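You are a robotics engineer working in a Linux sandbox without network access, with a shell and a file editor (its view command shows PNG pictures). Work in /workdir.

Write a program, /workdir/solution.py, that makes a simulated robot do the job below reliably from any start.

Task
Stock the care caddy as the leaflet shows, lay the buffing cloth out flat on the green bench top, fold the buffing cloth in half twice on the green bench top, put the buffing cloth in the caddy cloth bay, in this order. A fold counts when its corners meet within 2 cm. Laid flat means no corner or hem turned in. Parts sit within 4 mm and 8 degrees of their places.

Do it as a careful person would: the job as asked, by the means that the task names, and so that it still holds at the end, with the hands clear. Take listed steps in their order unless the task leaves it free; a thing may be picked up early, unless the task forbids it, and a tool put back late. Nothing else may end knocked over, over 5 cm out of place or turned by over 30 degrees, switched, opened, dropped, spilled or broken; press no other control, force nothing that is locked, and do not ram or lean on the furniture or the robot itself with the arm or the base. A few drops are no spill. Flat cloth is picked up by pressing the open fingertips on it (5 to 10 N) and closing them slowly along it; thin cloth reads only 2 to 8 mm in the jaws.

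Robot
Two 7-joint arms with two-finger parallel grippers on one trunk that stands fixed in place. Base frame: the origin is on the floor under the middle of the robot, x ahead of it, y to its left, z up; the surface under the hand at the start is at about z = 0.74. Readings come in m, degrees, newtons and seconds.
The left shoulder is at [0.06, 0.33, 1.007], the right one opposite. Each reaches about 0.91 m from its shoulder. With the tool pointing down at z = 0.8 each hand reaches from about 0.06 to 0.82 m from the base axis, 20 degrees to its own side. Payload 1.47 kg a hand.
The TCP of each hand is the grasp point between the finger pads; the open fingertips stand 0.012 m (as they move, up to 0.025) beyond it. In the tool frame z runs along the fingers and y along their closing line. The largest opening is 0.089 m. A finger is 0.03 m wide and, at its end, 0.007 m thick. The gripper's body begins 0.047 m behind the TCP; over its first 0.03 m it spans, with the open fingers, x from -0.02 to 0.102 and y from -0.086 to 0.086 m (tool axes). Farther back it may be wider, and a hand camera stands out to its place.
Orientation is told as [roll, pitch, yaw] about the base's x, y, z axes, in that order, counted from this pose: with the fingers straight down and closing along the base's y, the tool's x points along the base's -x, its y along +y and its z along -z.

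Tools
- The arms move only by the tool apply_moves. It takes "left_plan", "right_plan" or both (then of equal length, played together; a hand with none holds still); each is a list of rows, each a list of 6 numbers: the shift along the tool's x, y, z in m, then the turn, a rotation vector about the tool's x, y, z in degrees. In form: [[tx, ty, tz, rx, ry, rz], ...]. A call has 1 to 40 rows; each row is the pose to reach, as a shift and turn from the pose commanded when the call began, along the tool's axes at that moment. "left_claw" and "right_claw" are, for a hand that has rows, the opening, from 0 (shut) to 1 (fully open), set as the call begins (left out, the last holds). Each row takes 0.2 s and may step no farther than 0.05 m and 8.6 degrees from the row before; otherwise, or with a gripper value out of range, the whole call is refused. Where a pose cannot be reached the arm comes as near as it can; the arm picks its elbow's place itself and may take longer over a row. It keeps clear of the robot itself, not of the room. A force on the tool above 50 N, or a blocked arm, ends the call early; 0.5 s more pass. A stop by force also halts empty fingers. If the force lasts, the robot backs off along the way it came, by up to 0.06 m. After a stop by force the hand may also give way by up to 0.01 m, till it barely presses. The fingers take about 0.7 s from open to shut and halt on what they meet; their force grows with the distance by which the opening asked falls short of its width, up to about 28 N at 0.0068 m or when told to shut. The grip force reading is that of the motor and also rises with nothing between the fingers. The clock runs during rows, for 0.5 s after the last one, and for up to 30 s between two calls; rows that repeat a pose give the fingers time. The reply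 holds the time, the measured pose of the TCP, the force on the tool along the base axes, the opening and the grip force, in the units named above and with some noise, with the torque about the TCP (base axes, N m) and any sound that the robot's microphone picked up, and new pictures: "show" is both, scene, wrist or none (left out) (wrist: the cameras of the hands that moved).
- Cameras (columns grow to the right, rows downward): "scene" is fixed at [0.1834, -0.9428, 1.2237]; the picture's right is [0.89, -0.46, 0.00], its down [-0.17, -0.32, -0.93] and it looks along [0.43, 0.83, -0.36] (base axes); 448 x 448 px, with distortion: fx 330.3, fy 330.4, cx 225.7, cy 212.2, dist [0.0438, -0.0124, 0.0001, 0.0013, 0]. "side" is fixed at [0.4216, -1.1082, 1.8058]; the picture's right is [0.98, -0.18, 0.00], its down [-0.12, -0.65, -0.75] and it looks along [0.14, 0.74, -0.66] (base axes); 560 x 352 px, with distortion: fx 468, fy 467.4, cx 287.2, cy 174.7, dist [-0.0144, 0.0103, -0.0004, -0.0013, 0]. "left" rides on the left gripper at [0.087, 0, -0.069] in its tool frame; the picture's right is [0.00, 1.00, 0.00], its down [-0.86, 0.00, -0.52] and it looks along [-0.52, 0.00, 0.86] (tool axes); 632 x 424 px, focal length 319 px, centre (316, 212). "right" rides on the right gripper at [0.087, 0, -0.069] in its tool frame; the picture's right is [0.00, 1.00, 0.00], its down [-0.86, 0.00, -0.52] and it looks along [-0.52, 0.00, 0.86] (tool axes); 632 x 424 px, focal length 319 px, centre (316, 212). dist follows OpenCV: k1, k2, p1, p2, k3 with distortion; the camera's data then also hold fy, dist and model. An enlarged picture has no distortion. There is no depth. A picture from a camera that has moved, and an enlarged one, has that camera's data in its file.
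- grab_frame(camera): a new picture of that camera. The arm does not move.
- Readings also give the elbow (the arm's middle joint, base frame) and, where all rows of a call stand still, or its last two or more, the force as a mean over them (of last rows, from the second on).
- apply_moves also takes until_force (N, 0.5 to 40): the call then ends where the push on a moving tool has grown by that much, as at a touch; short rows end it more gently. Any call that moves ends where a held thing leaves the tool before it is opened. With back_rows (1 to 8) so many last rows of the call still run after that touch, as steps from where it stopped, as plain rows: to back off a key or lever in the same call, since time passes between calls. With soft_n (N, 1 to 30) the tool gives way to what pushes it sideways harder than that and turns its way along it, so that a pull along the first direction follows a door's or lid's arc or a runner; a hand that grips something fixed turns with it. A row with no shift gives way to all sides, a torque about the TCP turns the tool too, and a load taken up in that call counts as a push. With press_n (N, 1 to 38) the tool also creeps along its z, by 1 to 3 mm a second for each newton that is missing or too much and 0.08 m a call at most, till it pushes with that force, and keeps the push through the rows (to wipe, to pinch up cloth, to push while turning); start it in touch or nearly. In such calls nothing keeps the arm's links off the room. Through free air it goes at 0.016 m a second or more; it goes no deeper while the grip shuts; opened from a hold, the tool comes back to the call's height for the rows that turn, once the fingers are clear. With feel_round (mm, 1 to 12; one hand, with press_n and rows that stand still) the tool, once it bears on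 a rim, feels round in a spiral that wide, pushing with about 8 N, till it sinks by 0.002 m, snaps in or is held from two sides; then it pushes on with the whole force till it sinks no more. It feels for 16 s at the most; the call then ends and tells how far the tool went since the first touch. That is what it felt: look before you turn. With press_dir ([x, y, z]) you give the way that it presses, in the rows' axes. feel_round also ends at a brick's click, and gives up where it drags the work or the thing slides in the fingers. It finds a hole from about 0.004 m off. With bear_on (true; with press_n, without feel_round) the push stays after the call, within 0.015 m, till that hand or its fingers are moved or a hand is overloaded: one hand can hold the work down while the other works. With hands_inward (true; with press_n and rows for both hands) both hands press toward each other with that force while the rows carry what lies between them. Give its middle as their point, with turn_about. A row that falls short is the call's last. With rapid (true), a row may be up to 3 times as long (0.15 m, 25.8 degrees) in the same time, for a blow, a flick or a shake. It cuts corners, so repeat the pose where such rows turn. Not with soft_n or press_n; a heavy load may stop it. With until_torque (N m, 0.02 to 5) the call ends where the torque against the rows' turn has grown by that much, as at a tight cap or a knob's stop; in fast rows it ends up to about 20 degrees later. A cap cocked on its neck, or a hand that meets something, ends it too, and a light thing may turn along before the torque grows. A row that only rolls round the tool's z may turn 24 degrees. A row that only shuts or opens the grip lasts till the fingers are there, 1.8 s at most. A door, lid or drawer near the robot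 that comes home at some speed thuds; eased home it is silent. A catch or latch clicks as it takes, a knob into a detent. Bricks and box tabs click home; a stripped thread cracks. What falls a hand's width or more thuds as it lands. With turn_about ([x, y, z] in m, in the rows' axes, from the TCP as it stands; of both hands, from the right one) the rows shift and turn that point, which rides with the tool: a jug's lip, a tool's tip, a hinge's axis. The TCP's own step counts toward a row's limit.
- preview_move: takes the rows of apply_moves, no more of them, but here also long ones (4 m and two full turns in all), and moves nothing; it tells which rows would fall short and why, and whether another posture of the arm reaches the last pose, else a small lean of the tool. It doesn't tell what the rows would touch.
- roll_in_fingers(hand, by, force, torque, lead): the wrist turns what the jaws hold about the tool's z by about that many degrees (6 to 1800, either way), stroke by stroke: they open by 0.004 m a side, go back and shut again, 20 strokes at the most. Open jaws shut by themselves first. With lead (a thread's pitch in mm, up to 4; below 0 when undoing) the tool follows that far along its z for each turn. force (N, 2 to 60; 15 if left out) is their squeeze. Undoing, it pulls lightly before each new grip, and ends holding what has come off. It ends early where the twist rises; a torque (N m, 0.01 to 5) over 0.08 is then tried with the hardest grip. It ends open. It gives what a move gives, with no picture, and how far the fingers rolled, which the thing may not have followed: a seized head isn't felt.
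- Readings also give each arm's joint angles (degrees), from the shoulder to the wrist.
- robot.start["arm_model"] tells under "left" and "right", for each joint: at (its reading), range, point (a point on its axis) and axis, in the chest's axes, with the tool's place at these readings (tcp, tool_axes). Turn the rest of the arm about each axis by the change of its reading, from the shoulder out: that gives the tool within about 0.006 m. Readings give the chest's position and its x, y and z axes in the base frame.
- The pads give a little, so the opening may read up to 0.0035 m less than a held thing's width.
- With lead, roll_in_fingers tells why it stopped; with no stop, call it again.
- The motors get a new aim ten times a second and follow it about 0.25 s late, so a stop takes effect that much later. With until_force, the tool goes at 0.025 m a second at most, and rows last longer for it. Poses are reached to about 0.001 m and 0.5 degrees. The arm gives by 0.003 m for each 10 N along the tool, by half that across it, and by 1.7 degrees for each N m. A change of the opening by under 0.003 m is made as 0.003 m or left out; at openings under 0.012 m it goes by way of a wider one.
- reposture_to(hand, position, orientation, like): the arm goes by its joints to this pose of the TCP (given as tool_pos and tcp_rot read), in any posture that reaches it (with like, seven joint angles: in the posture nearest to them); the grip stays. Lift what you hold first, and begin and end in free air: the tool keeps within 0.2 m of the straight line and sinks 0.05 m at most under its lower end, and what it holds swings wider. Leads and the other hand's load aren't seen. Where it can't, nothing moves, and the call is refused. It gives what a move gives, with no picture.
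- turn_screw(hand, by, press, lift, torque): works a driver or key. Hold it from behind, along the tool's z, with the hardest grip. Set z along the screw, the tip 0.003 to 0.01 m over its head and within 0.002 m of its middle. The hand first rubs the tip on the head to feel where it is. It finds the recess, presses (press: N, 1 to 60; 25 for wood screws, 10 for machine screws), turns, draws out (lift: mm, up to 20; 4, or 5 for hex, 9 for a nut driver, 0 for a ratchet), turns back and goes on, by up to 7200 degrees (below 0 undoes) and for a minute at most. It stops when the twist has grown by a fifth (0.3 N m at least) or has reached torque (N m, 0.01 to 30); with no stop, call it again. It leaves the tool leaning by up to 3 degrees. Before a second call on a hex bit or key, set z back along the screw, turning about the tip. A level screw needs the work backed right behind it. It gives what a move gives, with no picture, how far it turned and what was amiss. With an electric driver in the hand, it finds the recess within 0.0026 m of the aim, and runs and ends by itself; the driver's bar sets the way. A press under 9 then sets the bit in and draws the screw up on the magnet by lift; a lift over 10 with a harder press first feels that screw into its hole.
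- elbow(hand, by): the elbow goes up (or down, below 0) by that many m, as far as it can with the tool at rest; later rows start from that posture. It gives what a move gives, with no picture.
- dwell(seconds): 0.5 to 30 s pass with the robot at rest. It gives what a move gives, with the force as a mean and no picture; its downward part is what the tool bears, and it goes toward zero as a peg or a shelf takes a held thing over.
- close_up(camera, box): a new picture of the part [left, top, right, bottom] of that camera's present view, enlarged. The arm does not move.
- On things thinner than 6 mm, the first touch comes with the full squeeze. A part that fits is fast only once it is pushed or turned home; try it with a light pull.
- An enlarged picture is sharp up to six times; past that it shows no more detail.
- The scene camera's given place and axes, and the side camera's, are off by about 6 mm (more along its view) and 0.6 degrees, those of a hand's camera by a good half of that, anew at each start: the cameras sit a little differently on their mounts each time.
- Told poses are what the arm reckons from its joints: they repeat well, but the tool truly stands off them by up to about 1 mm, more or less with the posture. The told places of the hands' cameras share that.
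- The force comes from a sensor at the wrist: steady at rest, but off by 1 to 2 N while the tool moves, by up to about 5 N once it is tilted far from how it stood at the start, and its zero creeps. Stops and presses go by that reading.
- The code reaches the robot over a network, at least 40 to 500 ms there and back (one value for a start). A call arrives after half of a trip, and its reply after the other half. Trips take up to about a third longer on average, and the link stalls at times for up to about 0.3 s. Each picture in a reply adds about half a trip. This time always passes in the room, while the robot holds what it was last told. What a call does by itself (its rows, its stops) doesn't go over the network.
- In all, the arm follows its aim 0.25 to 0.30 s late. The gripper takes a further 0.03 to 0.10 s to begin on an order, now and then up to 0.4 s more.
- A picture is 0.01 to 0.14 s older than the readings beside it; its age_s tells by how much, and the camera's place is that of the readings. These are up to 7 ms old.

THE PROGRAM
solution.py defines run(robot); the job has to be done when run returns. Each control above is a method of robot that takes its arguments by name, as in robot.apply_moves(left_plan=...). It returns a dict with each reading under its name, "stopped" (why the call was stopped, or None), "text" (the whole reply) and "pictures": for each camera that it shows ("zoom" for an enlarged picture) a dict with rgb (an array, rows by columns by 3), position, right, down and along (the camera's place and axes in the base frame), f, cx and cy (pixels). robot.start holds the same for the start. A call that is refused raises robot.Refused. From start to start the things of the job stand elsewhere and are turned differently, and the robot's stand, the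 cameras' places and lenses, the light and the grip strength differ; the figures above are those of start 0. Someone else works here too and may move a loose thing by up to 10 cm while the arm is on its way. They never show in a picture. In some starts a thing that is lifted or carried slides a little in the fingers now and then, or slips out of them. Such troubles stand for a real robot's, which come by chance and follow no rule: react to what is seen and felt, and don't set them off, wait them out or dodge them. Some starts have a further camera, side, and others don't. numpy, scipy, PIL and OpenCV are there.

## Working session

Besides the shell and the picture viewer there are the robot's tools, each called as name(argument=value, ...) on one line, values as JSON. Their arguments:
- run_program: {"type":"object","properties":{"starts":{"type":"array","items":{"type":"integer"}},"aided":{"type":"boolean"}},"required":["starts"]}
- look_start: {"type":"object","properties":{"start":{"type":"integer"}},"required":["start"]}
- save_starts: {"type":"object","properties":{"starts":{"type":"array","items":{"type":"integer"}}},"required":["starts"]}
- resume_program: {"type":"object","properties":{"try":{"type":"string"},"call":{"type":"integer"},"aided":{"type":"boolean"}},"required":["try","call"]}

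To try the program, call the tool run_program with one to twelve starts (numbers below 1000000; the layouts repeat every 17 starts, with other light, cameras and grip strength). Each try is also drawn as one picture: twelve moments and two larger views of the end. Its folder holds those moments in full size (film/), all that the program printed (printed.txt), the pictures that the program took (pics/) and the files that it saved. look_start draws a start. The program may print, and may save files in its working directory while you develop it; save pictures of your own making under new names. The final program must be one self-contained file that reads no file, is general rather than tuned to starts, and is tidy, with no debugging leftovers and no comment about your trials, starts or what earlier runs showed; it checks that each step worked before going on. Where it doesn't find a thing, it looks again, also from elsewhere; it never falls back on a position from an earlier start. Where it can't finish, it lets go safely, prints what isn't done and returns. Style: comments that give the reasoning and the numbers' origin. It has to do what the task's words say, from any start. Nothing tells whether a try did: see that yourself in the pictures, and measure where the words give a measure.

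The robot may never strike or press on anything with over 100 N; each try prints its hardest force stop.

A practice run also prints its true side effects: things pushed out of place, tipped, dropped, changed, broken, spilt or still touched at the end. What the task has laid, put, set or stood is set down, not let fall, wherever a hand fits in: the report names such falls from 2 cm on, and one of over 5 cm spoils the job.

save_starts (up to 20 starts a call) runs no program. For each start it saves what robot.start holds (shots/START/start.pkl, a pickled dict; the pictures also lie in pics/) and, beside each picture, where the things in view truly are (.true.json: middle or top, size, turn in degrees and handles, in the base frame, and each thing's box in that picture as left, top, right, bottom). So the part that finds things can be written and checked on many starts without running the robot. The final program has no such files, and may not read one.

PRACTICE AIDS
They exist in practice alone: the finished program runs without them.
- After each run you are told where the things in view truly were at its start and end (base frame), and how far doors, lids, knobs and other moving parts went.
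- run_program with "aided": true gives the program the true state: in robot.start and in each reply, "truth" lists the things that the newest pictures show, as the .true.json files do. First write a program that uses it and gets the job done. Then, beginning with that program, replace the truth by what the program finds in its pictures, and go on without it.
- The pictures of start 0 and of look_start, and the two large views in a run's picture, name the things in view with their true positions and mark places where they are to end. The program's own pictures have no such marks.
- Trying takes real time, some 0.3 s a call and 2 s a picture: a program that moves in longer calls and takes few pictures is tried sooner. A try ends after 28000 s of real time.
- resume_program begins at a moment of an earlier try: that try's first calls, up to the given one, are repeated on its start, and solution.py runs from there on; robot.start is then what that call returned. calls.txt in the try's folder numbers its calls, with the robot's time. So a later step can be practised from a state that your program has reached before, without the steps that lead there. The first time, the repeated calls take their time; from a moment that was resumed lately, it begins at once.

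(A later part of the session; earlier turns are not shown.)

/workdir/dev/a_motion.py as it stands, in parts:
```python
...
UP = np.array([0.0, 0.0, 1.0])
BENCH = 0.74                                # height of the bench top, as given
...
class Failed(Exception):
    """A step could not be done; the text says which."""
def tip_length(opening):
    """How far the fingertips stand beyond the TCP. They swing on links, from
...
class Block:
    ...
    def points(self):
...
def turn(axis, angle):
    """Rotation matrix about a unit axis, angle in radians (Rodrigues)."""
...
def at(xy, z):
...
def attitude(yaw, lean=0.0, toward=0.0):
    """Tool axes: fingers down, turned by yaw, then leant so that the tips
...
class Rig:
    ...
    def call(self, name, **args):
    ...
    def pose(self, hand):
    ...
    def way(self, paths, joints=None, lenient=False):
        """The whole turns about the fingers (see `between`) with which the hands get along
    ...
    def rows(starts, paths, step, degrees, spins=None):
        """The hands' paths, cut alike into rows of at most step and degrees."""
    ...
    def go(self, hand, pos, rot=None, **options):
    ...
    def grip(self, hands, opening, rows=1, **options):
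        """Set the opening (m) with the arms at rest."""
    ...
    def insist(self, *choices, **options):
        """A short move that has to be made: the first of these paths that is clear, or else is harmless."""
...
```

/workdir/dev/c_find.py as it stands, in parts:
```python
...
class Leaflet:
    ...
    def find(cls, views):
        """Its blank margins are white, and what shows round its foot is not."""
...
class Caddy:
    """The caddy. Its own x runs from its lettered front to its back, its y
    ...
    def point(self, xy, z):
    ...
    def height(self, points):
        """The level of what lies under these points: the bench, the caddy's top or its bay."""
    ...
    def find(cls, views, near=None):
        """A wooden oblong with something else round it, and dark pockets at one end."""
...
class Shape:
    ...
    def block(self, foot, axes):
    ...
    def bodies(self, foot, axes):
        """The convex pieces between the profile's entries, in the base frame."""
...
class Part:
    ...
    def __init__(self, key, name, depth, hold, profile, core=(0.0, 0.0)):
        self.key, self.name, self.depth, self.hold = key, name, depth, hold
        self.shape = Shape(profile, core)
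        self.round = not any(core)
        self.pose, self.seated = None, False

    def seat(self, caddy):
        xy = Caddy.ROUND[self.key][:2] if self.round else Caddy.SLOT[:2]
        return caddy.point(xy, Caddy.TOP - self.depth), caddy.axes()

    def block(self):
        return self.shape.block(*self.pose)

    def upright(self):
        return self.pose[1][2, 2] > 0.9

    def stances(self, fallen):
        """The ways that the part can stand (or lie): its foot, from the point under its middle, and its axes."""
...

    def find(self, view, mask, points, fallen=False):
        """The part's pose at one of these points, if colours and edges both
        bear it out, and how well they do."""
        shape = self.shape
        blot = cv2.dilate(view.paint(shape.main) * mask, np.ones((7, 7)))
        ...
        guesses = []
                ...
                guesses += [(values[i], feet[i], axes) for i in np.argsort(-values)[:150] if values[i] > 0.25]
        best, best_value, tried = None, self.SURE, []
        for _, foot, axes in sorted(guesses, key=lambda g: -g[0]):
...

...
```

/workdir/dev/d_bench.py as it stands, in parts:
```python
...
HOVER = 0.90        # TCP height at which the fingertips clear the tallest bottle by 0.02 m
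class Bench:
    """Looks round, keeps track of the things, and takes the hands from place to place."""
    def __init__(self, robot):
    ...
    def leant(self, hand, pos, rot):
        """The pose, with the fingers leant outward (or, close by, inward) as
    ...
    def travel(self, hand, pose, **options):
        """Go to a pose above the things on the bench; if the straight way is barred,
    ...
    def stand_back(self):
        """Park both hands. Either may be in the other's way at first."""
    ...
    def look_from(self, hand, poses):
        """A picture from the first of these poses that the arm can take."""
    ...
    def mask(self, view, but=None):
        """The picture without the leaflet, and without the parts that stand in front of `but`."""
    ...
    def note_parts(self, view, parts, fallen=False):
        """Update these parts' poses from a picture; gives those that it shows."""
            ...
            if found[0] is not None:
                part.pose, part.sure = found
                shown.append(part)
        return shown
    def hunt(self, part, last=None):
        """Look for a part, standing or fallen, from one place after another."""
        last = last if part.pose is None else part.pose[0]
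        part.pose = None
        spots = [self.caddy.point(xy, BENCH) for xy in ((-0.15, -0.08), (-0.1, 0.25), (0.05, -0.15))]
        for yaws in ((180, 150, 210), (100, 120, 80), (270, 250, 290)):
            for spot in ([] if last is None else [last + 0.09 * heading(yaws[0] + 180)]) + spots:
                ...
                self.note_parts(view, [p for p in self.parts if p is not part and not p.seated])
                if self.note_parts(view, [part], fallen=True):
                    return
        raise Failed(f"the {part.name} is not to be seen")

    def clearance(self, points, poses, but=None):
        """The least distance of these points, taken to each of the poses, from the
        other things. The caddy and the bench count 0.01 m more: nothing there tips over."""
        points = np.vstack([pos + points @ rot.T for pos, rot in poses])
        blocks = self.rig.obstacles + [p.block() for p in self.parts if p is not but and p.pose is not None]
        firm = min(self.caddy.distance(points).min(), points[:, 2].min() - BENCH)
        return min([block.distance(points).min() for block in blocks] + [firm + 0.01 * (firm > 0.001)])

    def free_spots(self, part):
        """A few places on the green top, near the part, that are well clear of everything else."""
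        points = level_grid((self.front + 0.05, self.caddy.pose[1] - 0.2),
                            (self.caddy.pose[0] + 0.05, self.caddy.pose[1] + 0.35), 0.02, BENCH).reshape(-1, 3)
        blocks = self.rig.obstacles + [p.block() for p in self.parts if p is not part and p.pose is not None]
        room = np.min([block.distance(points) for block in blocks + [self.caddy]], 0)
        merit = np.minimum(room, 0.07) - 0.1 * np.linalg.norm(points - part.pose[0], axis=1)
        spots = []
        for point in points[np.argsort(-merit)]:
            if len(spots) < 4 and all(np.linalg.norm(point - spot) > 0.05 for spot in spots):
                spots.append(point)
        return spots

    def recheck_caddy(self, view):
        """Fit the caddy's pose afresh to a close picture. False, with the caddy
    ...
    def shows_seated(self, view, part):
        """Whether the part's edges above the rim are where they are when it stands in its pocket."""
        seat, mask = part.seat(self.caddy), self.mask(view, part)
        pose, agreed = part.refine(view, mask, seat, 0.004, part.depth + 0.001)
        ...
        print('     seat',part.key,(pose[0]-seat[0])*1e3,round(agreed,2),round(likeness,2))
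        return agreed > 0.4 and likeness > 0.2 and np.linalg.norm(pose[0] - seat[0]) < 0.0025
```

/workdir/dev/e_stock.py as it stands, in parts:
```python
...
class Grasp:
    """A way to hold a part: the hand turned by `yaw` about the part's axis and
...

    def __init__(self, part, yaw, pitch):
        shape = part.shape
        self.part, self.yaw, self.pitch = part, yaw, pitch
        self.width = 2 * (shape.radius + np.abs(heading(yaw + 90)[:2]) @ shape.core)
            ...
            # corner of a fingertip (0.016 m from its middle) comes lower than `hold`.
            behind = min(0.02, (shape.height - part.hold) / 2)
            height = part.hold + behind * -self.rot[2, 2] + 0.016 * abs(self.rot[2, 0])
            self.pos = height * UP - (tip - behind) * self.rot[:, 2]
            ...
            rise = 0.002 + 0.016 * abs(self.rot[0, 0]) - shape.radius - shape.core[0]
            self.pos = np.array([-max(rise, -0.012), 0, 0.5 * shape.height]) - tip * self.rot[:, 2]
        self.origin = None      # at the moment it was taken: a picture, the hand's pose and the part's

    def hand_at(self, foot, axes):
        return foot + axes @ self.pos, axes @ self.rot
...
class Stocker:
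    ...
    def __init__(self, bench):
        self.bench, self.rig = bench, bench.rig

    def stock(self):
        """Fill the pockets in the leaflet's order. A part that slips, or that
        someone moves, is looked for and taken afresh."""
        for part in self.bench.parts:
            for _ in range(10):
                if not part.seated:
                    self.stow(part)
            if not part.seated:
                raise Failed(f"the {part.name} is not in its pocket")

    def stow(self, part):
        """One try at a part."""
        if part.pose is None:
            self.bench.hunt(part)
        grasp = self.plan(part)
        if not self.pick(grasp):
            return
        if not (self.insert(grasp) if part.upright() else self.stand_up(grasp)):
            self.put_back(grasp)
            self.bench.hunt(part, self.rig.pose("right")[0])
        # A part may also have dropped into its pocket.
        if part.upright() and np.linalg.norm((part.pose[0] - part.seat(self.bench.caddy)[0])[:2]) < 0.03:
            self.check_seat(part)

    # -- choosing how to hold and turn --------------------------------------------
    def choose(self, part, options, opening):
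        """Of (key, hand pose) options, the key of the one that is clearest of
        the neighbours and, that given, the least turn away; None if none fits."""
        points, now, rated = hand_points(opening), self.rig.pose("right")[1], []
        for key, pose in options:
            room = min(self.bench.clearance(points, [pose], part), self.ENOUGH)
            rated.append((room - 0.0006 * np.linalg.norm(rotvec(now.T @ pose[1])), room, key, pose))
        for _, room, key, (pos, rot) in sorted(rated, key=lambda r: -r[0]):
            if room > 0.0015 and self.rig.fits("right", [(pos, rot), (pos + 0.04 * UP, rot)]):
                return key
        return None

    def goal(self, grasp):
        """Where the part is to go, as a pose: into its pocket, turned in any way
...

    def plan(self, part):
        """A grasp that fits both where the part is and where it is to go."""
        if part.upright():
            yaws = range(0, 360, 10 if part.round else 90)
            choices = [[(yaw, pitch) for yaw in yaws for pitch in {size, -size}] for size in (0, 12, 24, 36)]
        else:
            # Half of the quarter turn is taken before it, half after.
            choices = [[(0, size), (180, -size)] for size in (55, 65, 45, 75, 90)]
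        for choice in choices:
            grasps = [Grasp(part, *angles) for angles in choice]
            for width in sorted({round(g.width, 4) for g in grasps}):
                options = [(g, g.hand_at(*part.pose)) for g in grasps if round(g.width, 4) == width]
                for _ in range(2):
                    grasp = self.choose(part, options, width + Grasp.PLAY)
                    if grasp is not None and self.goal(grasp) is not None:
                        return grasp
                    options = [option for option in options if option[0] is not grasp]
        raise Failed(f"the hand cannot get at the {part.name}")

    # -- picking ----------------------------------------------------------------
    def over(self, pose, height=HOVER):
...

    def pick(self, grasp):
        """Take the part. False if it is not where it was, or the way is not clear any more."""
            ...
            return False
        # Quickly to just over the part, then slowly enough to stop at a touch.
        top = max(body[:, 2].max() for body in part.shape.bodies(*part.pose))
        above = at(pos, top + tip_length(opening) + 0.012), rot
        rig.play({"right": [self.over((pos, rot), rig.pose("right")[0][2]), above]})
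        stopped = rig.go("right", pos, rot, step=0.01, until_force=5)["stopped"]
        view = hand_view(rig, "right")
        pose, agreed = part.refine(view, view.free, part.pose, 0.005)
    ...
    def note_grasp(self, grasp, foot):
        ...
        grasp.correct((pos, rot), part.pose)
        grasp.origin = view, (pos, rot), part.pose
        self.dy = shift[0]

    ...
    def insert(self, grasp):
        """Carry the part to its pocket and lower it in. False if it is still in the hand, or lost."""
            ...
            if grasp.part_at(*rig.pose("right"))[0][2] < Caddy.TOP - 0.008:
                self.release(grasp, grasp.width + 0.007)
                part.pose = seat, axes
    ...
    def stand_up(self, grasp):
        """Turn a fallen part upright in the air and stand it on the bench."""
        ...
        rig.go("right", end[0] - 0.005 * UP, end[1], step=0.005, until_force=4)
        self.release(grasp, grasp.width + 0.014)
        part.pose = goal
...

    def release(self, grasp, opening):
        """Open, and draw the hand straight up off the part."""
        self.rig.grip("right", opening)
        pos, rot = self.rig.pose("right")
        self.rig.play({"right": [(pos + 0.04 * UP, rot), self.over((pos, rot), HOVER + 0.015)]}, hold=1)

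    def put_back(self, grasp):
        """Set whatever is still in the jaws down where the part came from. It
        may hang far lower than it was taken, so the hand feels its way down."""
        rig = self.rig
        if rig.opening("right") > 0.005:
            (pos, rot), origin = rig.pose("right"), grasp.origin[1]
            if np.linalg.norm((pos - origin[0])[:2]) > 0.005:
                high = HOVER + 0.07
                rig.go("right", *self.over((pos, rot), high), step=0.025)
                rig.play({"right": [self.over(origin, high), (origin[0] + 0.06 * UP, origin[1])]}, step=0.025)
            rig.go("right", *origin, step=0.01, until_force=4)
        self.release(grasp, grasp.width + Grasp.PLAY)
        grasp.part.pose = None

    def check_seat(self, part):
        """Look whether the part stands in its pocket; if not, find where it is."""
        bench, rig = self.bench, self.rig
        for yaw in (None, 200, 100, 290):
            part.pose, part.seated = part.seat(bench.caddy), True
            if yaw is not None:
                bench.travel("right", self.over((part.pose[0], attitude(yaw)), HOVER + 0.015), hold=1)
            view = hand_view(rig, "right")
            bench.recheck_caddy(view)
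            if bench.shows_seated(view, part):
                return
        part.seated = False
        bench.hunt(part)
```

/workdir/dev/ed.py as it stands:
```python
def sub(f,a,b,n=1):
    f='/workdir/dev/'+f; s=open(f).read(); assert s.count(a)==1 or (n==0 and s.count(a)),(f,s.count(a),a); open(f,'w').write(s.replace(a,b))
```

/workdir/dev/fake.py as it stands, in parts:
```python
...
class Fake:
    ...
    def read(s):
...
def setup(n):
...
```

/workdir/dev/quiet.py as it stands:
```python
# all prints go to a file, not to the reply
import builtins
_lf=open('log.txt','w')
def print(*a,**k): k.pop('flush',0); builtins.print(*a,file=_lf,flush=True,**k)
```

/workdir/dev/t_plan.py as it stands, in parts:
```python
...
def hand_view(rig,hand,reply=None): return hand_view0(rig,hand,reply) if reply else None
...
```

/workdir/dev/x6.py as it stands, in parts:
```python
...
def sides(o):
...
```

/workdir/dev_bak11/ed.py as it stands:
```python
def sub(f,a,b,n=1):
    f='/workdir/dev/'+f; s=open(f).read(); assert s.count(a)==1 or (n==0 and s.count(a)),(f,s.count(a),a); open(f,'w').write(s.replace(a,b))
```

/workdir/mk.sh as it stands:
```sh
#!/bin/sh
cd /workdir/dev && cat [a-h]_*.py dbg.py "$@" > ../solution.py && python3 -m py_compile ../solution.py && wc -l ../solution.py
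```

View /workdir/runs/098_start18/film.png

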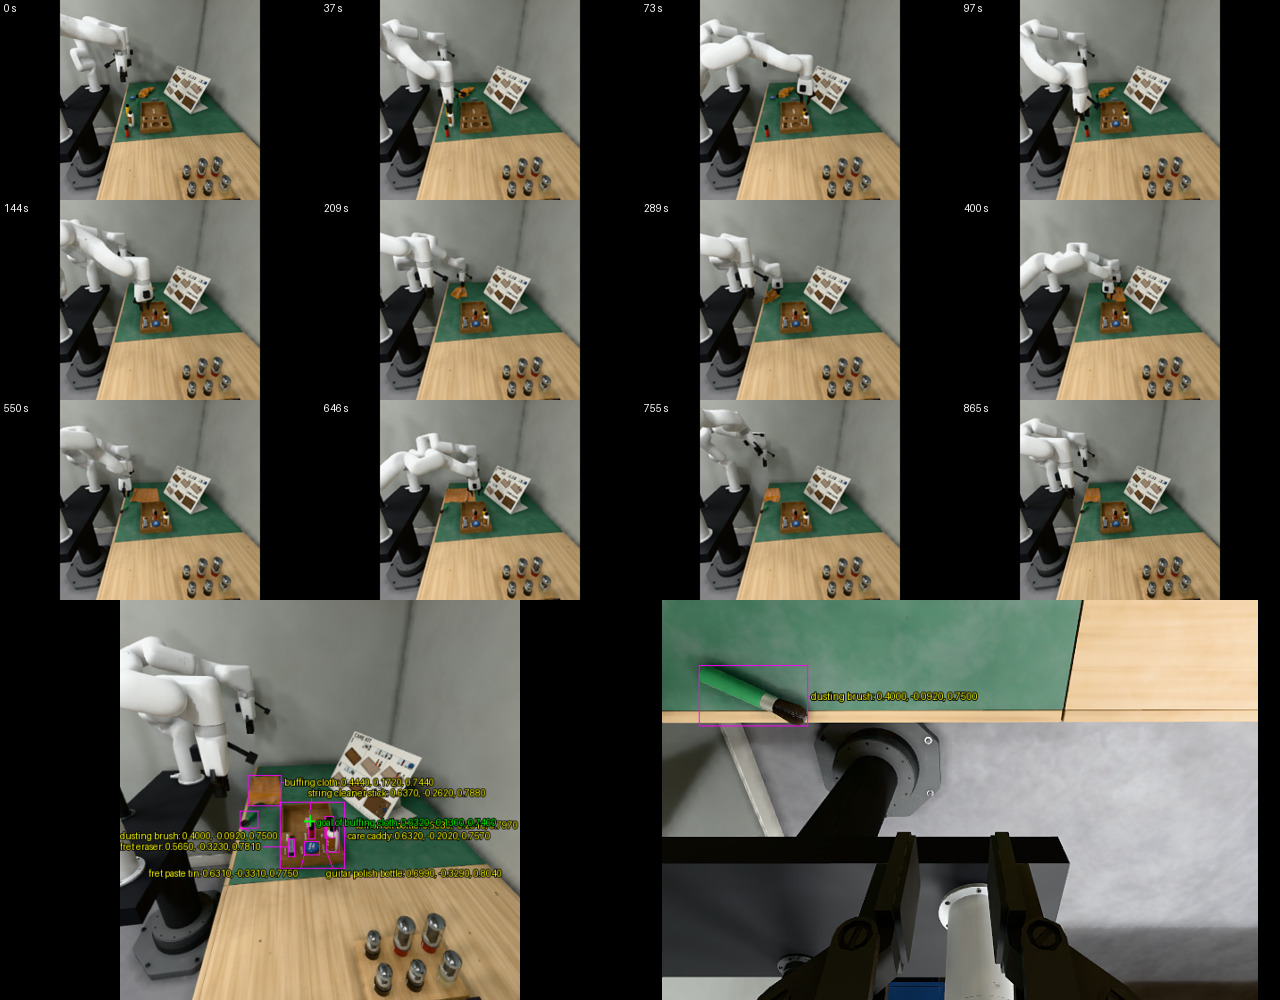

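```bash
cd /workdir; cp -r dev dev_bak12 2>/dev/null; python3 - <<'E'
exec(open('/workdir/dev/ed.py').read())
sub('e_stock.py',"[[(0, size), (180, -size)] for size in (55, 65, 45, 75, 90)]","[[(0, -size), (180, size)] for size in (55, 65, 45, 75)]")
E
cat > /tmp/t2.py <<'E'
exec(open('/workdir/dev/fake.py').read())
rng=np.random.default_rng(1)
for n in (2,12,10,15):
    r,b,g=setup(n); s=Stocker(b)
    for k,p in enumerate(b.parts):
        for q in b.parts[k:]:
            c=r.T[q.name]['centre']; q.pose=at(c,BENCH),turn(UP,np.radians(r.T[q.name].get('yaw',0)+90)); q.seated=False
        for q in b.parts[:k]: q.pose=q.seat(b.caddy); q.seated=True
        home=p.pose[0]; seat=p.seat(b.caddy)[0]; out=''; t=time.time()
        for i in range(10):
            for _ in range(50):
                pt=home+rng.uniform()*(seat-home)+rng.normal(0,0.03,3); pt[2]=b.caddy.height(pt)
                st=p.stances(True); off,ax=st[rng.integers(len(st))]; p.pose=pt+off,ax
                P=np.vstack(p.shape.bodies(*p.pose))
                if b.clearance(P+0.002*UP,[(np.zeros(3),np.eye(3))],p)>0.001: break
            try: gr=s.plan(p); out+=' %d/%d'%(gr.yaw,gr.pitch)
            except Failed: out+=' --'+('c' if pt[2]>BENCH else '')
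        print(n,p.key,out,round(time.time()-t))
E
timeout 550 python3 /tmp/t2.py
```

```text
2 polish  180/55 0/-55 180/55 180/55 0/-55 180/55 180/55 0/-55 180/55 0/-55 3
2 oil  180/55 0/-55 --c 0/-55 0/-55 --c 0/-55 180/65 180/55 180/55 1
2 paste  --c 180/45 --c 180/45 --c --c 180/45 -- -- 180/45 2
2 strings  -- 0/-45 -- -- --c --c -- --c -- --c 18
2 eraser  180/55 180/55 180/55 -- 180/55 180/55 180/55 180/55 180/55 180/55 1
2 brush  0/-55 180/65 --c --c 0/-55 0/-55 180/65 180/55 180/55 180/55 6
12 polish  0/-55 -- 180/55 180/55 0/-55 180/55 180/55 0/-55 180/55 180/55 2
12 oil  0/-55 180/65 180/55 180/55 180/55 0/-55 0/-55 0/-55 -- --c 2
12 paste  180/45 -- -- -- -- -- -- --c --c --c 2
12 strings  -- -- 180/55 -- --c -- -- 180/55 0/-45 --c 16
12 eraser  180/55 180/55 --c 180/55 --c --c 180/55 180/55 180/55 180/55 4
12 brush  0/-55 --c --c --c 0/-55 0/-55 --c --c 0/-55 --c 13
10 polish  -- 0/-55 0/-55 -- 0/-55 -- 0/-55 0/-55 180/55 0/-55 6
10 oil  180/55 180/55 180/65 --c 180/55 180/65 --c --c -- 180/55 2
10 paste  -- --c --c --c -- --c 180/45 --c 180/45 --c 2
10 strings  180/55 -- 180/55 180/55 180/55 --c 180/55 0/-45 180/55 180/55 3
10 eraser  180/55 180/55 -- -- --c -- 180/55 --c 180/55 180/55 2
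10 brush  0/-55 --c 0/-55 180/65 -- 180/65 -- --c --c 0/-55 5
15 polish  180/55 -- 180/55 180/55 180/55 --c 180/55 0/-55 0/-55 0/-55 4
15 oil  180/75 180/75 0/-55 --c -- --c --c --c -- --c 13
15 paste  --c --c -- -- -- -- --c -- --c --c 2
15 strings  --c -- --c --c --c -- -- --c -- -- 22
15 eraser  -- -- -- 180/55 -- -- -- -- --c --c 5
15 brush  --c -- -- -- 0/-55 0/-55 180/55 0/-55 --c --c 5
```

```bash
cd /workdir; python3 - <<'E'
exec(open('/workdir/dev/ed.py').read())
sub('e_stock.py','''            self.pos = np.array([-max(rise, -0.012), 0, 0.5 * shape.height]) - tip * self.rot[:, 2]
''','''            along = max(shape.height / 2, min(shape.height - 0.025, 0.05))      # room for the hand when it is stood up
            self.pos = np.array([-max(rise, -0.012), 0, along]) - tip * self.rot[:, 2]
''')
sub('e_stock.py','''        self.bench, self.rig = bench, bench.rig

    def stock(self):
        """Fill the pockets in the leaflet's order. A part that slips, or that
        someone moves, is looked for and taken afresh."""
        for part in self.bench.parts:
            for _ in range(10):
                if not part.seated:
                    self.stow(part)
            if not part.seated:
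                raise Failed(f"the {part.name} is not in its pocket")

    def stow(self, part):
        """One try at a part."""
        if part.pose is None:
            self.bench.hunt(part)
        grasp = self.plan(part)
        if not self.pick(grasp):
            return
        if not (self.insert(grasp) if part.upright() else self.stand_up(grasp)):
            self.put_back(grasp)
            self.bench.hunt(part, self.rig.pose("right")[0])
        # A part may also have dropped into its pocket.
        if part.upright() and np.linalg.norm((part.pose[0] - part.seat(self.bench.caddy)[0])[:2]) < 0.03:
            self.check_seat(part)
''','''        self.bench, self.rig = bench, bench.rig
        self.grasp = None       # while the jaws are shut on a part
        self.balks = 0          # how often in a row a part was not as it had seemed from afar

    def stock(self):
        """Fill the pockets in the leaflet's order. A part that slips, or that
        someone moves, is looked for and taken afresh."""
        for part in self.bench.parts:
            for _ in range(16):
                try:
                    if not part.seated:
                        self.stow(part)
                except (Failed, self.rig.robot.Refused) as trouble:
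                    print(f"With the {part.name}: {trouble}.")
                    self.put_back()
                    self.bench.stand_back()
                    part.pose, part.seated = None, False
            if not part.seated:
                raise Failed(f"the {part.name} is not in its pocket")

    def stow(self, part):
        """One move that brings a part nearer to its pocket."""
        bench = self.bench
        if part.pose is None:
            bench.hunt(part)
        # It may have dropped into its pocket, or half way.
        if np.linalg.norm((part.block().centre - part.seat(bench.caddy)[0])[:2]) < 0.02 and self.check_seat(part, 2):
            return
        grasp = None if part.askew or self.balks > 2 else self.plan(part)
        if grasp is None:
            self.shift(part)
        elif not self.pick(grasp):
            self.balks += 1
        elif not (self.insert(grasp) if part.upright() else self.stand_up(grasp)):
            last = self.rig.pose("right")[0]
            self.put_back()
            bench.hunt(part, last)
        elif bench.caddy.height(part.pose[0]) > BENCH:
            self.check_seat(part, 1)
''')
sub('e_stock.py','''    def plan(self, part):
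        """A grasp that fits both where the part is and where it is to go."""
        if part.upright():
            yaws = range(0, 360, 10 if part.round else 90)
            choices = [[(yaw, pitch) for yaw in yaws for pitch in {size, -size}] for size in (0, 12, 24, 36)]
        else:
            # Half of the quarter turn is taken before it, half after.
            choices = [[(0, -size), (180, size)] for size in (55, 65, 45, 75)]
        for choice in choices:
            grasps = [Grasp(part, *angles) for angles in choice]
            for width in sorted({round(g.width, 4) for g in grasps}):
                options = [(g, g.hand_at(*part.pose)) for g in grasps if round(g.width, 4) == width]
                for _ in range(2):
                    grasp = self.choose(part, options, width + Grasp.PLAY)
                    if grasp is not None and self.goal(grasp) is not None:
                        return grasp
                    options = [option for option in options if option[0] is not grasp]
        raise Failed(f"the hand cannot get at the {part.name}")
''','''    def grasps(self, part, pitches, play=Grasp.PLAY):
        """One after another, the grasps that fit where the part is; those pitches are for one that lies."""
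        if part.upright():
            yaws = range(0, 360, 10 if part.round else 90)
            choices = [[(yaw, pitch) for yaw in yaws for pitch in {size, -size}] for size in (0, 12, 24, 36)]
        else:
            choices = [[(0, -size), (180, size)] for size in pitches]
        for choice in choices:
            grasps = [Grasp(part, *angles) for angles in choice]
            for width in sorted({round(g.width, 4) for g in grasps}):
                options = [(g, g.hand_at(*part.pose)) for g in grasps if round(g.width, 4) == width]
                for _ in range(2):
                    grasp = self.choose(part, options, width + play)
                    if grasp is None:
                        break
                    yield grasp
                    options = [option for option in options if option[0] is not grasp]

    def plan(self, part):
        """A grasp that fits both where the part is and where it is to go; or None. To stand
        a part up, the hand takes about half of the quarter turn before it, and half after."""
        return next((grasp for grasp in self.grasps(part, (55, 65, 45, 75)) if self.goal(grasp) is not None), None)

    def plan_shift(self, part):
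        """A grasp, the opening for it, and the hand's pose that puts the part on a free spot, turned so that `plan` succeeds."""
        bench, (foot, axes), middle = self.bench, part.pose, part.block().centre
        floor = min(body[:, 2].min() for body in part.shape.bodies(foot, axes))
        spots = bench.free_spots(part)
        for play in (0.026, 0.017, 0.008):
            for grasp in itertools.islice(self.grasps(part, (90, 70, 110), play), 2):
                for spot, angle in itertools.product(spots, np.radians([0, 45, -45, 90, -90, 135, -135, 180])):
                    part.pose = spot + turn(UP, angle) @ (foot - at(middle, floor)), turn(UP, angle) @ axes
                    goal = grasp.hand_at(*part.pose)
                    good = self.choose(part, [(goal, goal)], grasp.width + play) is not None and self.plan(part) is not None
                    part.pose = foot, axes
                    if good:
                        return grasp, grasp.width + play, goal
        raise Failed("the hand cannot get at it")
''')
sub('e_stock.py','''        # Quickly to just over the part, then slowly enough to stop at a touch.
        top = max(body[:, 2].max() for body in part.shape.bodies(*part.pose))
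        above = at(pos, top + tip_length(opening) + 0.012), rot
        rig.play({"right": [self.over((pos, rot), rig.pose("right")[0][2]), above]})
        stopped = rig.go("right", pos, rot, step=0.01, until_force=5)["stopped"]
''','''        above, stopped = self.descend(grasp, opening)
''')
sub('e_stock.py','''    def pick(self, grasp):''','''    def descend(self, grasp, opening):
        """Quickly to just over the part, then round it, slowly enough to stop
        at a touch. Gives the pose over it, and whether the hand was stopped."""
        rig, part = self.rig, grasp.part
        pos, rot = grasp.hand_at(*part.pose)
        top = max(body[:, 2].max() for body in part.shape.bodies(*part.pose))
        above = at(pos, top + tip_length(opening) + 0.012), rot
        rig.play({"right": [self.over((pos, rot), rig.pose("right")[0][2]), above]})
        return above, rig.go("right", pos, rot, step=0.01, until_force=5)["stopped"]

    def shift(self, part):
        """Move a part that lies askew, or cannot be taken properly where it is, to a free spot of the bench."""
        bench, rig, self.balks = self.bench, self.rig, 0
        grasp, opening, goal = self.plan_shift(part)
        print("     shift", part.key, grasp.yaw, grasp.pitch, opening, goal[0] * 1e3)
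        bench.travel("right", self.over(grasp.hand_at(*part.pose)), grip=opening)
        if self.descend(grasp, opening)[1]:
            rig.go("right", rig.pose("right")[0] + 0.002 * UP)
        rig.grip("right", 0.0)
        self.grasp, grasp.home = grasp, goal
        self.put_back()
        bench.hunt(part, goal[0])

    def pick(self, grasp):''')
sub('e_stock.py','''        grasp.origin = view, (pos, rot), part.pose
''','''        grasp.origin, grasp.home = (view, (pos, rot), part.pose), (pos, rot)
        self.grasp, self.balks = grasp, 0
''')
sub('e_stock.py','''        self.origin = None      # at the moment it was taken: a picture, the hand's pose and the part's
''','''        self.origin = None      # at the moment it was taken: a picture, the hand's pose and the part's
        self.home = None        # the hand's pose that puts the part down on a free place
''')
sub('e_stock.py','''    def release(self, grasp, opening):
        """Open, and draw the hand straight up off the part."""
        self.rig.grip("right", opening)
        pos, rot = self.rig.pose("right")
        self.rig.play({"right": [(pos + 0.04 * UP, rot), self.over((pos, rot), HOVER + 0.015)]}, hold=1)

    def put_back(self, grasp):
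        """Set whatever is still in the jaws down where the part came from. It
        may hang far lower than it was taken, so the hand feels its way down."""
        rig = self.rig
        if rig.opening("right") > 0.005:
            (pos, rot), origin = rig.pose("right"), grasp.origin[1]
            if np.linalg.norm((pos - origin[0])[:2]) > 0.005:
                high = HOVER + 0.07
                rig.go("right", *self.over((pos, rot), high), step=0.025)
                rig.play({"right": [self.over(origin, high), (origin[0] + 0.06 * UP, origin[1])]}, step=0.025)
            rig.go("right", *origin, step=0.01, until_force=4)
        self.release(grasp, grasp.width + Grasp.PLAY)
        grasp.part.pose = None

    def check_seat(self, part):
        """Look whether the part stands in its pocket; if not, find where it is."""
        bench, rig = self.bench, self.rig
        for yaw in (None, 200, 100, 290):
            part.pose, part.seated = part.seat(bench.caddy), True
            if yaw is not None:
                bench.travel("right", self.over((part.pose[0], attitude(yaw)), HOVER + 0.015), hold=1)
            view = hand_view(rig, "right")
            bench.recheck_caddy(view)
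            if bench.shows_seated(view, part):
                return
        part.seated = False
        bench.hunt(part)''','''    def release(self, opening):
        """Open, and draw the hand straight up off the part."""
        self.rig.grip("right", opening)
        (pos, rot), self.grasp = self.rig.pose("right"), None
        self.rig.insist({"right": [(pos + 0.04 * UP, rot), self.over((pos, rot), HOVER + 0.015)]}, hold=1)

    def put_back(self):
        """Set whatever is still in the jaws down on a free place. It may hang
        far lower than it was taken, so the hand feels its way down."""
        rig, grasp = self.rig, self.grasp
        if grasp is None:
            return
        (pos, rot), home = rig.pose("right"), grasp.home
        if np.linalg.norm((pos - home[0])[:2]) > 0.005 and rig.opening("right") > 0.005:
            high = max(self.bench.top(grasp.part) + grasp.part.shape.height * grasp.part.upright(), pos[2]) + 0.03
            for path in ([self.over((pos, rot), high)], [self.over(home, high)], [(home[0] + 0.04 * UP, home[1])]):
                if rig.opening("right") > 0.005:
                    rig.insist({"right": path}, step=0.025)
        if rig.opening("right") > 0.005:
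            rig.insist({"right": [(home[0] - 0.008 * UP, home[1])]}, step=0.01, until_force=4)
        grasp.part.pose = None
        self.release(max(rig.opening("right"), grasp.width) + Grasp.PLAY)

    def check_seat(self, part, proofs):
        """Whether the part stands in its pocket, as seen from so many sides; if not, find where it is."""
        bench, rig, alike = self.bench, self.rig, []
        for yaw in (None, 200, 100, 290)[proofs - 1:]:
            part.pose, part.seated = part.seat(bench.caddy), True
            if yaw is not None:
                bench.travel("right", self.over((part.pose[0], attitude(yaw)), HOVER + 0.015), grip=0.05, hold=1)
            view = hand_view(rig, "right")
            bench.recheck_caddy(view)
            seated, likeness = bench.shows_seated(view, part)
            proofs, alike = proofs - seated, alike + [likeness]
            if not proofs:
                return True
        part.seated, part.askew = False, np.median(alike) > 0.6
        if not part.askew:      # else it is there, but caught on the rim
            bench.hunt(part)
        return False''')
sub('e_stock.py',"self.release(grasp, grasp.width + 0.007)","self.release(grasp.width + 0.007)")
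sub('e_stock.py',"self.release(grasp, grasp.width + 0.014)","self.release(grasp.width + 0.014)")
sub('d_bench.py',"        return agreed > 0.4 and likeness > 0.2 and np.linalg.norm(pose[0] - seat[0]) < 0.0025","        return agreed > 0.4 and likeness > 0.2 and np.linalg.norm(pose[0] - seat[0]) < 0.0025, likeness")
sub('d_bench.py','''they are when it stands in its pocket."""''','''they are when it stands
        in its pocket; and how well its colours agree with that."""''')
sub('d_bench.py','''                part.pose, part.sure = found
''','''                part.pose, part.sure, part.askew = *found, False
''')
sub('d_bench.py','''        part.pose = None
        spots = [self.caddy.point(xy, BENCH) for xy in ((-0.15, -0.08), (-0.1, 0.25), (0.05, -0.15))]
''','''        part.pose, guesses = None, []
        spots = [self.caddy.point(xy, BENCH) for xy in ((-0.15, -0.08), (-0.1, 0.25), (0.05, -0.15))]
''')
sub('d_bench.py','''                if self.note_parts(view, [part], fallen=True):
                    return
        raise Failed(f"the {part.name} is not to be seen")
''','''                if self.note_parts(view, [part], fallen=True):
                    return self.look_closer(part)
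                guesses += [part.find(view, self.mask(view, part), self.floor(), fallen, 0.12) for fallen in (False, True)]
        # Leaning on something, it fits no stance well; but it shows best in the same place from several sides.
        guesses = [(value, pose, part.shape.block(*pose).centre) for pose, value in guesses if pose is not None]
        support = [value + sum(v for v, _, other in guesses if np.linalg.norm((other - centre)[:2]) < 0.025) for value, _, centre in guesses]
        if max(support, default=0) < 0.9:
            raise Failed(f"the {part.name} is not to be seen")
        part.pose, part.askew = guesses[np.argmax(support)][1], True

    def look_closer(self, part):
        """From above, a part that stands may look much like one that lies, and one on the caddy like one
        beside it. A close picture from another side settles that."""
        middle = part.block().centre
        with contextlib.suppress(Failed):
            view = self.look_from("right", [self.leant("right", at(middle, HOVER + 0.015), attitude(yaw)) for yaw in (230, 130, 180)])
            pose, _ = max((part.find(view, self.mask(view, part), self.floor(middle, 0.05), fallen) for fallen in (False, True)),
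                          key=lambda found: found[1])
            part.pose = part.pose if pose is None else pose

    def top(self, but):
        """The height of the highest thing other than that part."""
        return max([Caddy.TOP] + [part.block().points()[:, 2].max() for part in self.parts if part is not but and part.pose is not None])
''')
sub('c_find.py','''    def find(self, view, mask, points, fallen=False):''','''    def find(self, view, mask, points, fallen=False, least=SURE):''')
sub('c_find.py',"best, best_value, tried = None, self.SURE, []","best, best_value, tried = None, least, []")
sub('c_find.py','''        self.pose, self.seated = None, False

    def seat''','''        self.pose, self.seated = None, False
        self.askew = False      # whether it leans on something, so that `pose` is only rough

    def seat''')
E
grep -n "def points" -A3 dev/a_motion.py; grep -n "release(\|put_back(" dev/e_stock.py
```

```text
68:    def points(self):
69-        return self.centre + box_points(np.array([-self.half, self.half]), 0.05) @ self.axes.T
70-
71-    def distance(self, points):
70:                    self.put_back()
91:            self.put_back()
185:        self.put_back()
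318:                self.release(grasp.width + 0.007)
339:        self.release(grasp.width + 0.014)
343:    def release(self, opening):
349:    def put_back(self):
364:        self.release(max(rig.opening("right"), grasp.width) + Grasp.PLAY)
```

```bash
cd /workdir; python3 - <<'E'
exec(open('/workdir/dev/ed.py').read())
sub('e_stock.py','''        bench, rig, alike = self.bench, self.rig, []
        for yaw in (None''','''        bench, rig = self.bench, self.rig
        for yaw in (None''')
sub('e_stock.py','''            seated, likeness = bench.shows_seated(view, part)
            proofs, alike = proofs - seated, alike + [likeness]
            if not proofs:
                return True
        part.seated, part.askew = False, np.median(alike) > 0.6
        if not part.askew:      # else it is there, but caught on the rim
            bench.hunt(part)
        return False''','''            proofs -= bench.shows_seated(view, part)
            if not proofs:
                return True
        part.seated = False
        bench.hunt(part)
        return False''')
sub('d_bench.py',"< 0.0025, likeness","< 0.0025")
sub('d_bench.py','''they are when it stands
        in its pocket; and how well its colours agree with that."""''','''they are when it stands in its pocket."""''')
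sub('e_stock.py','''        # It may have dropped into its pocket, or half way.
        if np.linalg.norm((part.block().centre - part.seat(bench.caddy)[0])[:2]) < 0.02 and self.check_seat(part, 2):
            return
        grasp = None if part.askew or self.balks > 2 else self.plan(part)
''','''        # It may have dropped into its pocket, or half way.
        if part.over_pocket(bench.caddy) and self.check_seat(part, 2):
            return
        grasp = None if part.askew or part.over_pocket(bench.caddy) or self.balks > 2 else self.plan(part)
''')
sub('e_stock.py',"        elif bench.caddy.height(part.pose[0]) > BENCH:\n","        elif part.over_pocket(bench.caddy):\n")
sub('c_find.py','''    def block(self):
        return self.shape.block(*self.pose)
''','''    def block(self):
        return self.shape.block(*self.pose)

    def over_pocket(self, caddy):
        return np.linalg.norm((self.block().centre - self.seat(caddy)[0])[:2]) < 0.02
''')
sub('e_stock.py','''    def __init__(self, part, yaw, pitch):
        shape = part.shape
''','''    def __init__(self, part, yaw, pitch, low=False):
        shape = part.shape
        hold = max(shape.height - 0.06, 0.003) if low else part.hold       # 0.06 m is what the jaws take in
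''')
sub('e_stock.py','''(shape.height - part.hold) / 2)
            height = part.hold + behind''','''(shape.height - hold) / 2)
            height = hold + behind''')
sub('e_stock.py','''    def grasps(self, part, pitches, play=Grasp.PLAY):''','''    def grasps(self, part, pitches, play=Grasp.PLAY, low=False):''')
sub('e_stock.py','''Grasp(part, *angles) for angles in choice]''','''Grasp(part, *angles, low) for angles in choice]''')
sub('e_stock.py','''self.grasps(part, (90, 70, 110), play), 2)''','''self.grasps(part, (90, 70, 110), play, low=True), 2)''')
sub('e_stock.py',"grasp.part.upright(), pos[2]) + 0.03","grasp.part.upright(), pos[2]) + 0.045")
E
cat > /tmp/t2.py <<'E'
exec(open('/workdir/dev/fake.py').read())
rng=np.random.default_rng(1)
for n in map(int,sys.argv[1:]):
    r,b,g=setup(n); s=Stocker(b)
    for k,p in enumerate(b.parts):
        for q in b.parts[k:]:
            c=r.T[q.name]['centre']; q.pose=at(c,BENCH),turn(UP,np.radians(r.T[q.name].get('yaw',0)+90)); q.seated=False
        for q in b.parts[:k]: q.pose=q.seat(b.caddy); q.seated=True
        home=p.pose[0]; seat=p.seat(b.caddy)[0]; out=''; t=time.time()
        for i in range(7):
            for _ in range(50):
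                pt=home+rng.uniform()*(seat-home)+rng.normal(0,0.03,3); pt[2]=b.caddy.height(pt)
                st=p.stances(True); off,ax=st[rng.integers(len(st))]; p.pose=pt+off,ax
                if i==0: p.pose=at(seat,Caddy.TOP),np.eye(3)
                P=np.vstack(p.shape.bodies(*p.pose))
                if i==0 or b.clearance(P+0.002*UP,[(np.zeros(3),np.eye(3))],p)>0.001 and pt[0]>b.front: break
            gr=s.plan(p) if i else None
            if gr: out+=' %d/%d'%(gr.yaw,gr.pitch)
            else:
                try: gr,o,_=s.plan_shift(p); out+=' S%d/%d'%(gr.pitch,(o-gr.width)*1e3)
                except Failed: out+=' --'+('c' if pt[2]>BENCH else '')
        print(n,p.key,out,round(time.time()-t),flush=True)
E
timeout 500 python3 /tmp/t2.py 2 15 > /tmp/o1 & timeout 500 python3 /tmp/t2.py 12 10; wait; cat /tmp/o1
```

```text
12 polish  S0/26 -- S-90/26 -- 180/55 180/65 0/-55 4
12 oil  S0/25 180/75 180/55 0/-55 180/55 0/-55 0/-55 2
12 paste  S0/25 -- -- -- 180/45 -- -- 139
12 strings  S0/26 S-90/26 0/-55 0/-55 180/55 S-90/26 0/-55 3
12 eraser  S0/26 180/55 S110/25 180/55 180/55 S90/25 180/55 3
12 brush  S0/26 S-90/26 -- -- --c 180/65 -- 3
10 polish  S0/26 0/-55 0/-55 180/65 0/-55 0/-55 0/-55 5
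10 oil  S0/25 180/55 0/-55 0/-55 0/-55 S110/25 180/75 7
10 paste  S0/25 -- 180/45 --c -- 180/45 --c 15
10 strings  S0/26 0/-55 180/55 S90/26 0/-55 S-90/26 S-90/8 17
10 eraser  S0/26 S90/25 S90/25 S90/25 180/55 180/55 180/55 3
10 brush  S0/26 --c S90/26 180/55 180/75 180/55 S110/26 7
2 polish  S0/26 180/55 0/-55 180/55 180/55 0/-55 180/55 2
2 oil  S0/25 180/65 0/-55 180/55 0/-55 --c 0/-55 1
2 paste  S0/25 180/45 --c --c --c --c --c 188
```

```bash
cd /workdir; python3 - <<'E'
exec(open('/workdir/dev/ed.py').read())
s=open('/workdir/dev/e_stock.py').read()
a=s.index("    def plan_shift"); b=s.index("    # -- picking")
s=s[:a]+'''    def plan_shift(self, part):
        """A grasp, the opening for it, and the hand's pose that puts the part on a free spot, turned so that `plan` succeeds."""
        (foot, axes), middle = part.pose, part.block().centre
        floor = min(body[:, 2].min() for body in part.shape.bodies(foot, axes))
        grasps = [(grasp, grasp.width + play) for play in (0.026, 0.017, 0.008)
                  for grasp in itertools.islice(self.grasps(part, (90, 70, 110), play, low=True), 2)]
        for spot, angle in itertools.product(self.bench.free_spots(part), np.radians([0, 45, -45, 90, -90, 135, -135, 180])):
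            part.pose = spot + turn(UP, angle) @ (foot - at(middle, floor)), turn(UP, angle) @ axes
            goals = ((grasp, opening, grasp.hand_at(*part.pose)) for grasp, opening in grasps)
            found = next((goal for goal in goals if self.choose(part, [(goal, goal[2])], goal[1])), None)
            good, part.pose = found and self.plan(part), (foot, axes)
            if good:
                return found
        raise Failed("the hand cannot get at it")

'''+s[b:]
open('/workdir/dev/e_stock.py','w').write(s)
E
cat > dev/r3.py <<'E'
_rng3=np.random.default_rng(); _carry=Stocker.carry; _dropped=set()
def _dcarry(s,g,goal):
    if g.part.key in _dropped or _rng3.uniform()>0.6: return _carry(s,g,goal)
    _dropped.add(g.part.key); rig=s.rig; play=rig.play; n=[0]
    def p(paths,**k):
        n[0]+=1
        if n[0]<2: return play(paths,**k)
        spins=rig.way(paths,lenient=True)[0]; rows=rig.rows({'right':rig.pose('right')},paths,0.03,8.,spins)['right']
        i=_rng3.integers(max(len(rows)-1,1))
        if i: play({'right':rows[:i]},step=0.035,degrees=8.5)
        r=play({'right':rows[i:i+2]},step=0.035,degrees=8.5,grip=g.width+0.012); rig.grip('right',0)
        t=rig.call('grab_frame',camera='scene'); t=rig.truth.get(g.part.name)
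        print('  DROP',g.part.key,i,len(rows),t and (t['centre'],t['tilt']),rig.opening('right'))
        return dict(r,stopped='drop')
    rig.play=p
    try: return _carry(s,g,goal)
    finally: del rig.play
Stocker.carry=_dcarry
_hunt=Bench.hunt
def _dh(s,part,last=None):
    _hunt(s,part,last); t=s.rig.truth.get(part.name)
    print(f'#{s.rig.n}  hunt',part.key,part.block().centre*1e3,'up' if part.upright() else 'lying',part.askew,round(getattr(part,'sure',0),2),t and (t['centre'],t['tilt']))
Bench.hunt=_dh
E
./mk.sh quiet.py r1.py r3.py; timeout 300 python3 /tmp/t2.py 15
```

```text
2794 ../solution.py
15 polish  S0/26 0/-55 180/55 0/-55 0/-55 180/55 180/55 3
15 oil  S0/25 0/-55 0/-55 0/-55 S-90/25 S-110/25 S90/25 17
15 paste  S0/25 -- --c --c --c --c --c 23
15 strings  S0/26 -- 0/-55 --c --c 0/-55 0/-55 124
15 eraser  S0/26 S90/25 S90/17 --c 180/55 180/55 180/55 22
15 brush  S0/26 S-90/26 -- -- --c 180/65 -- 20
```

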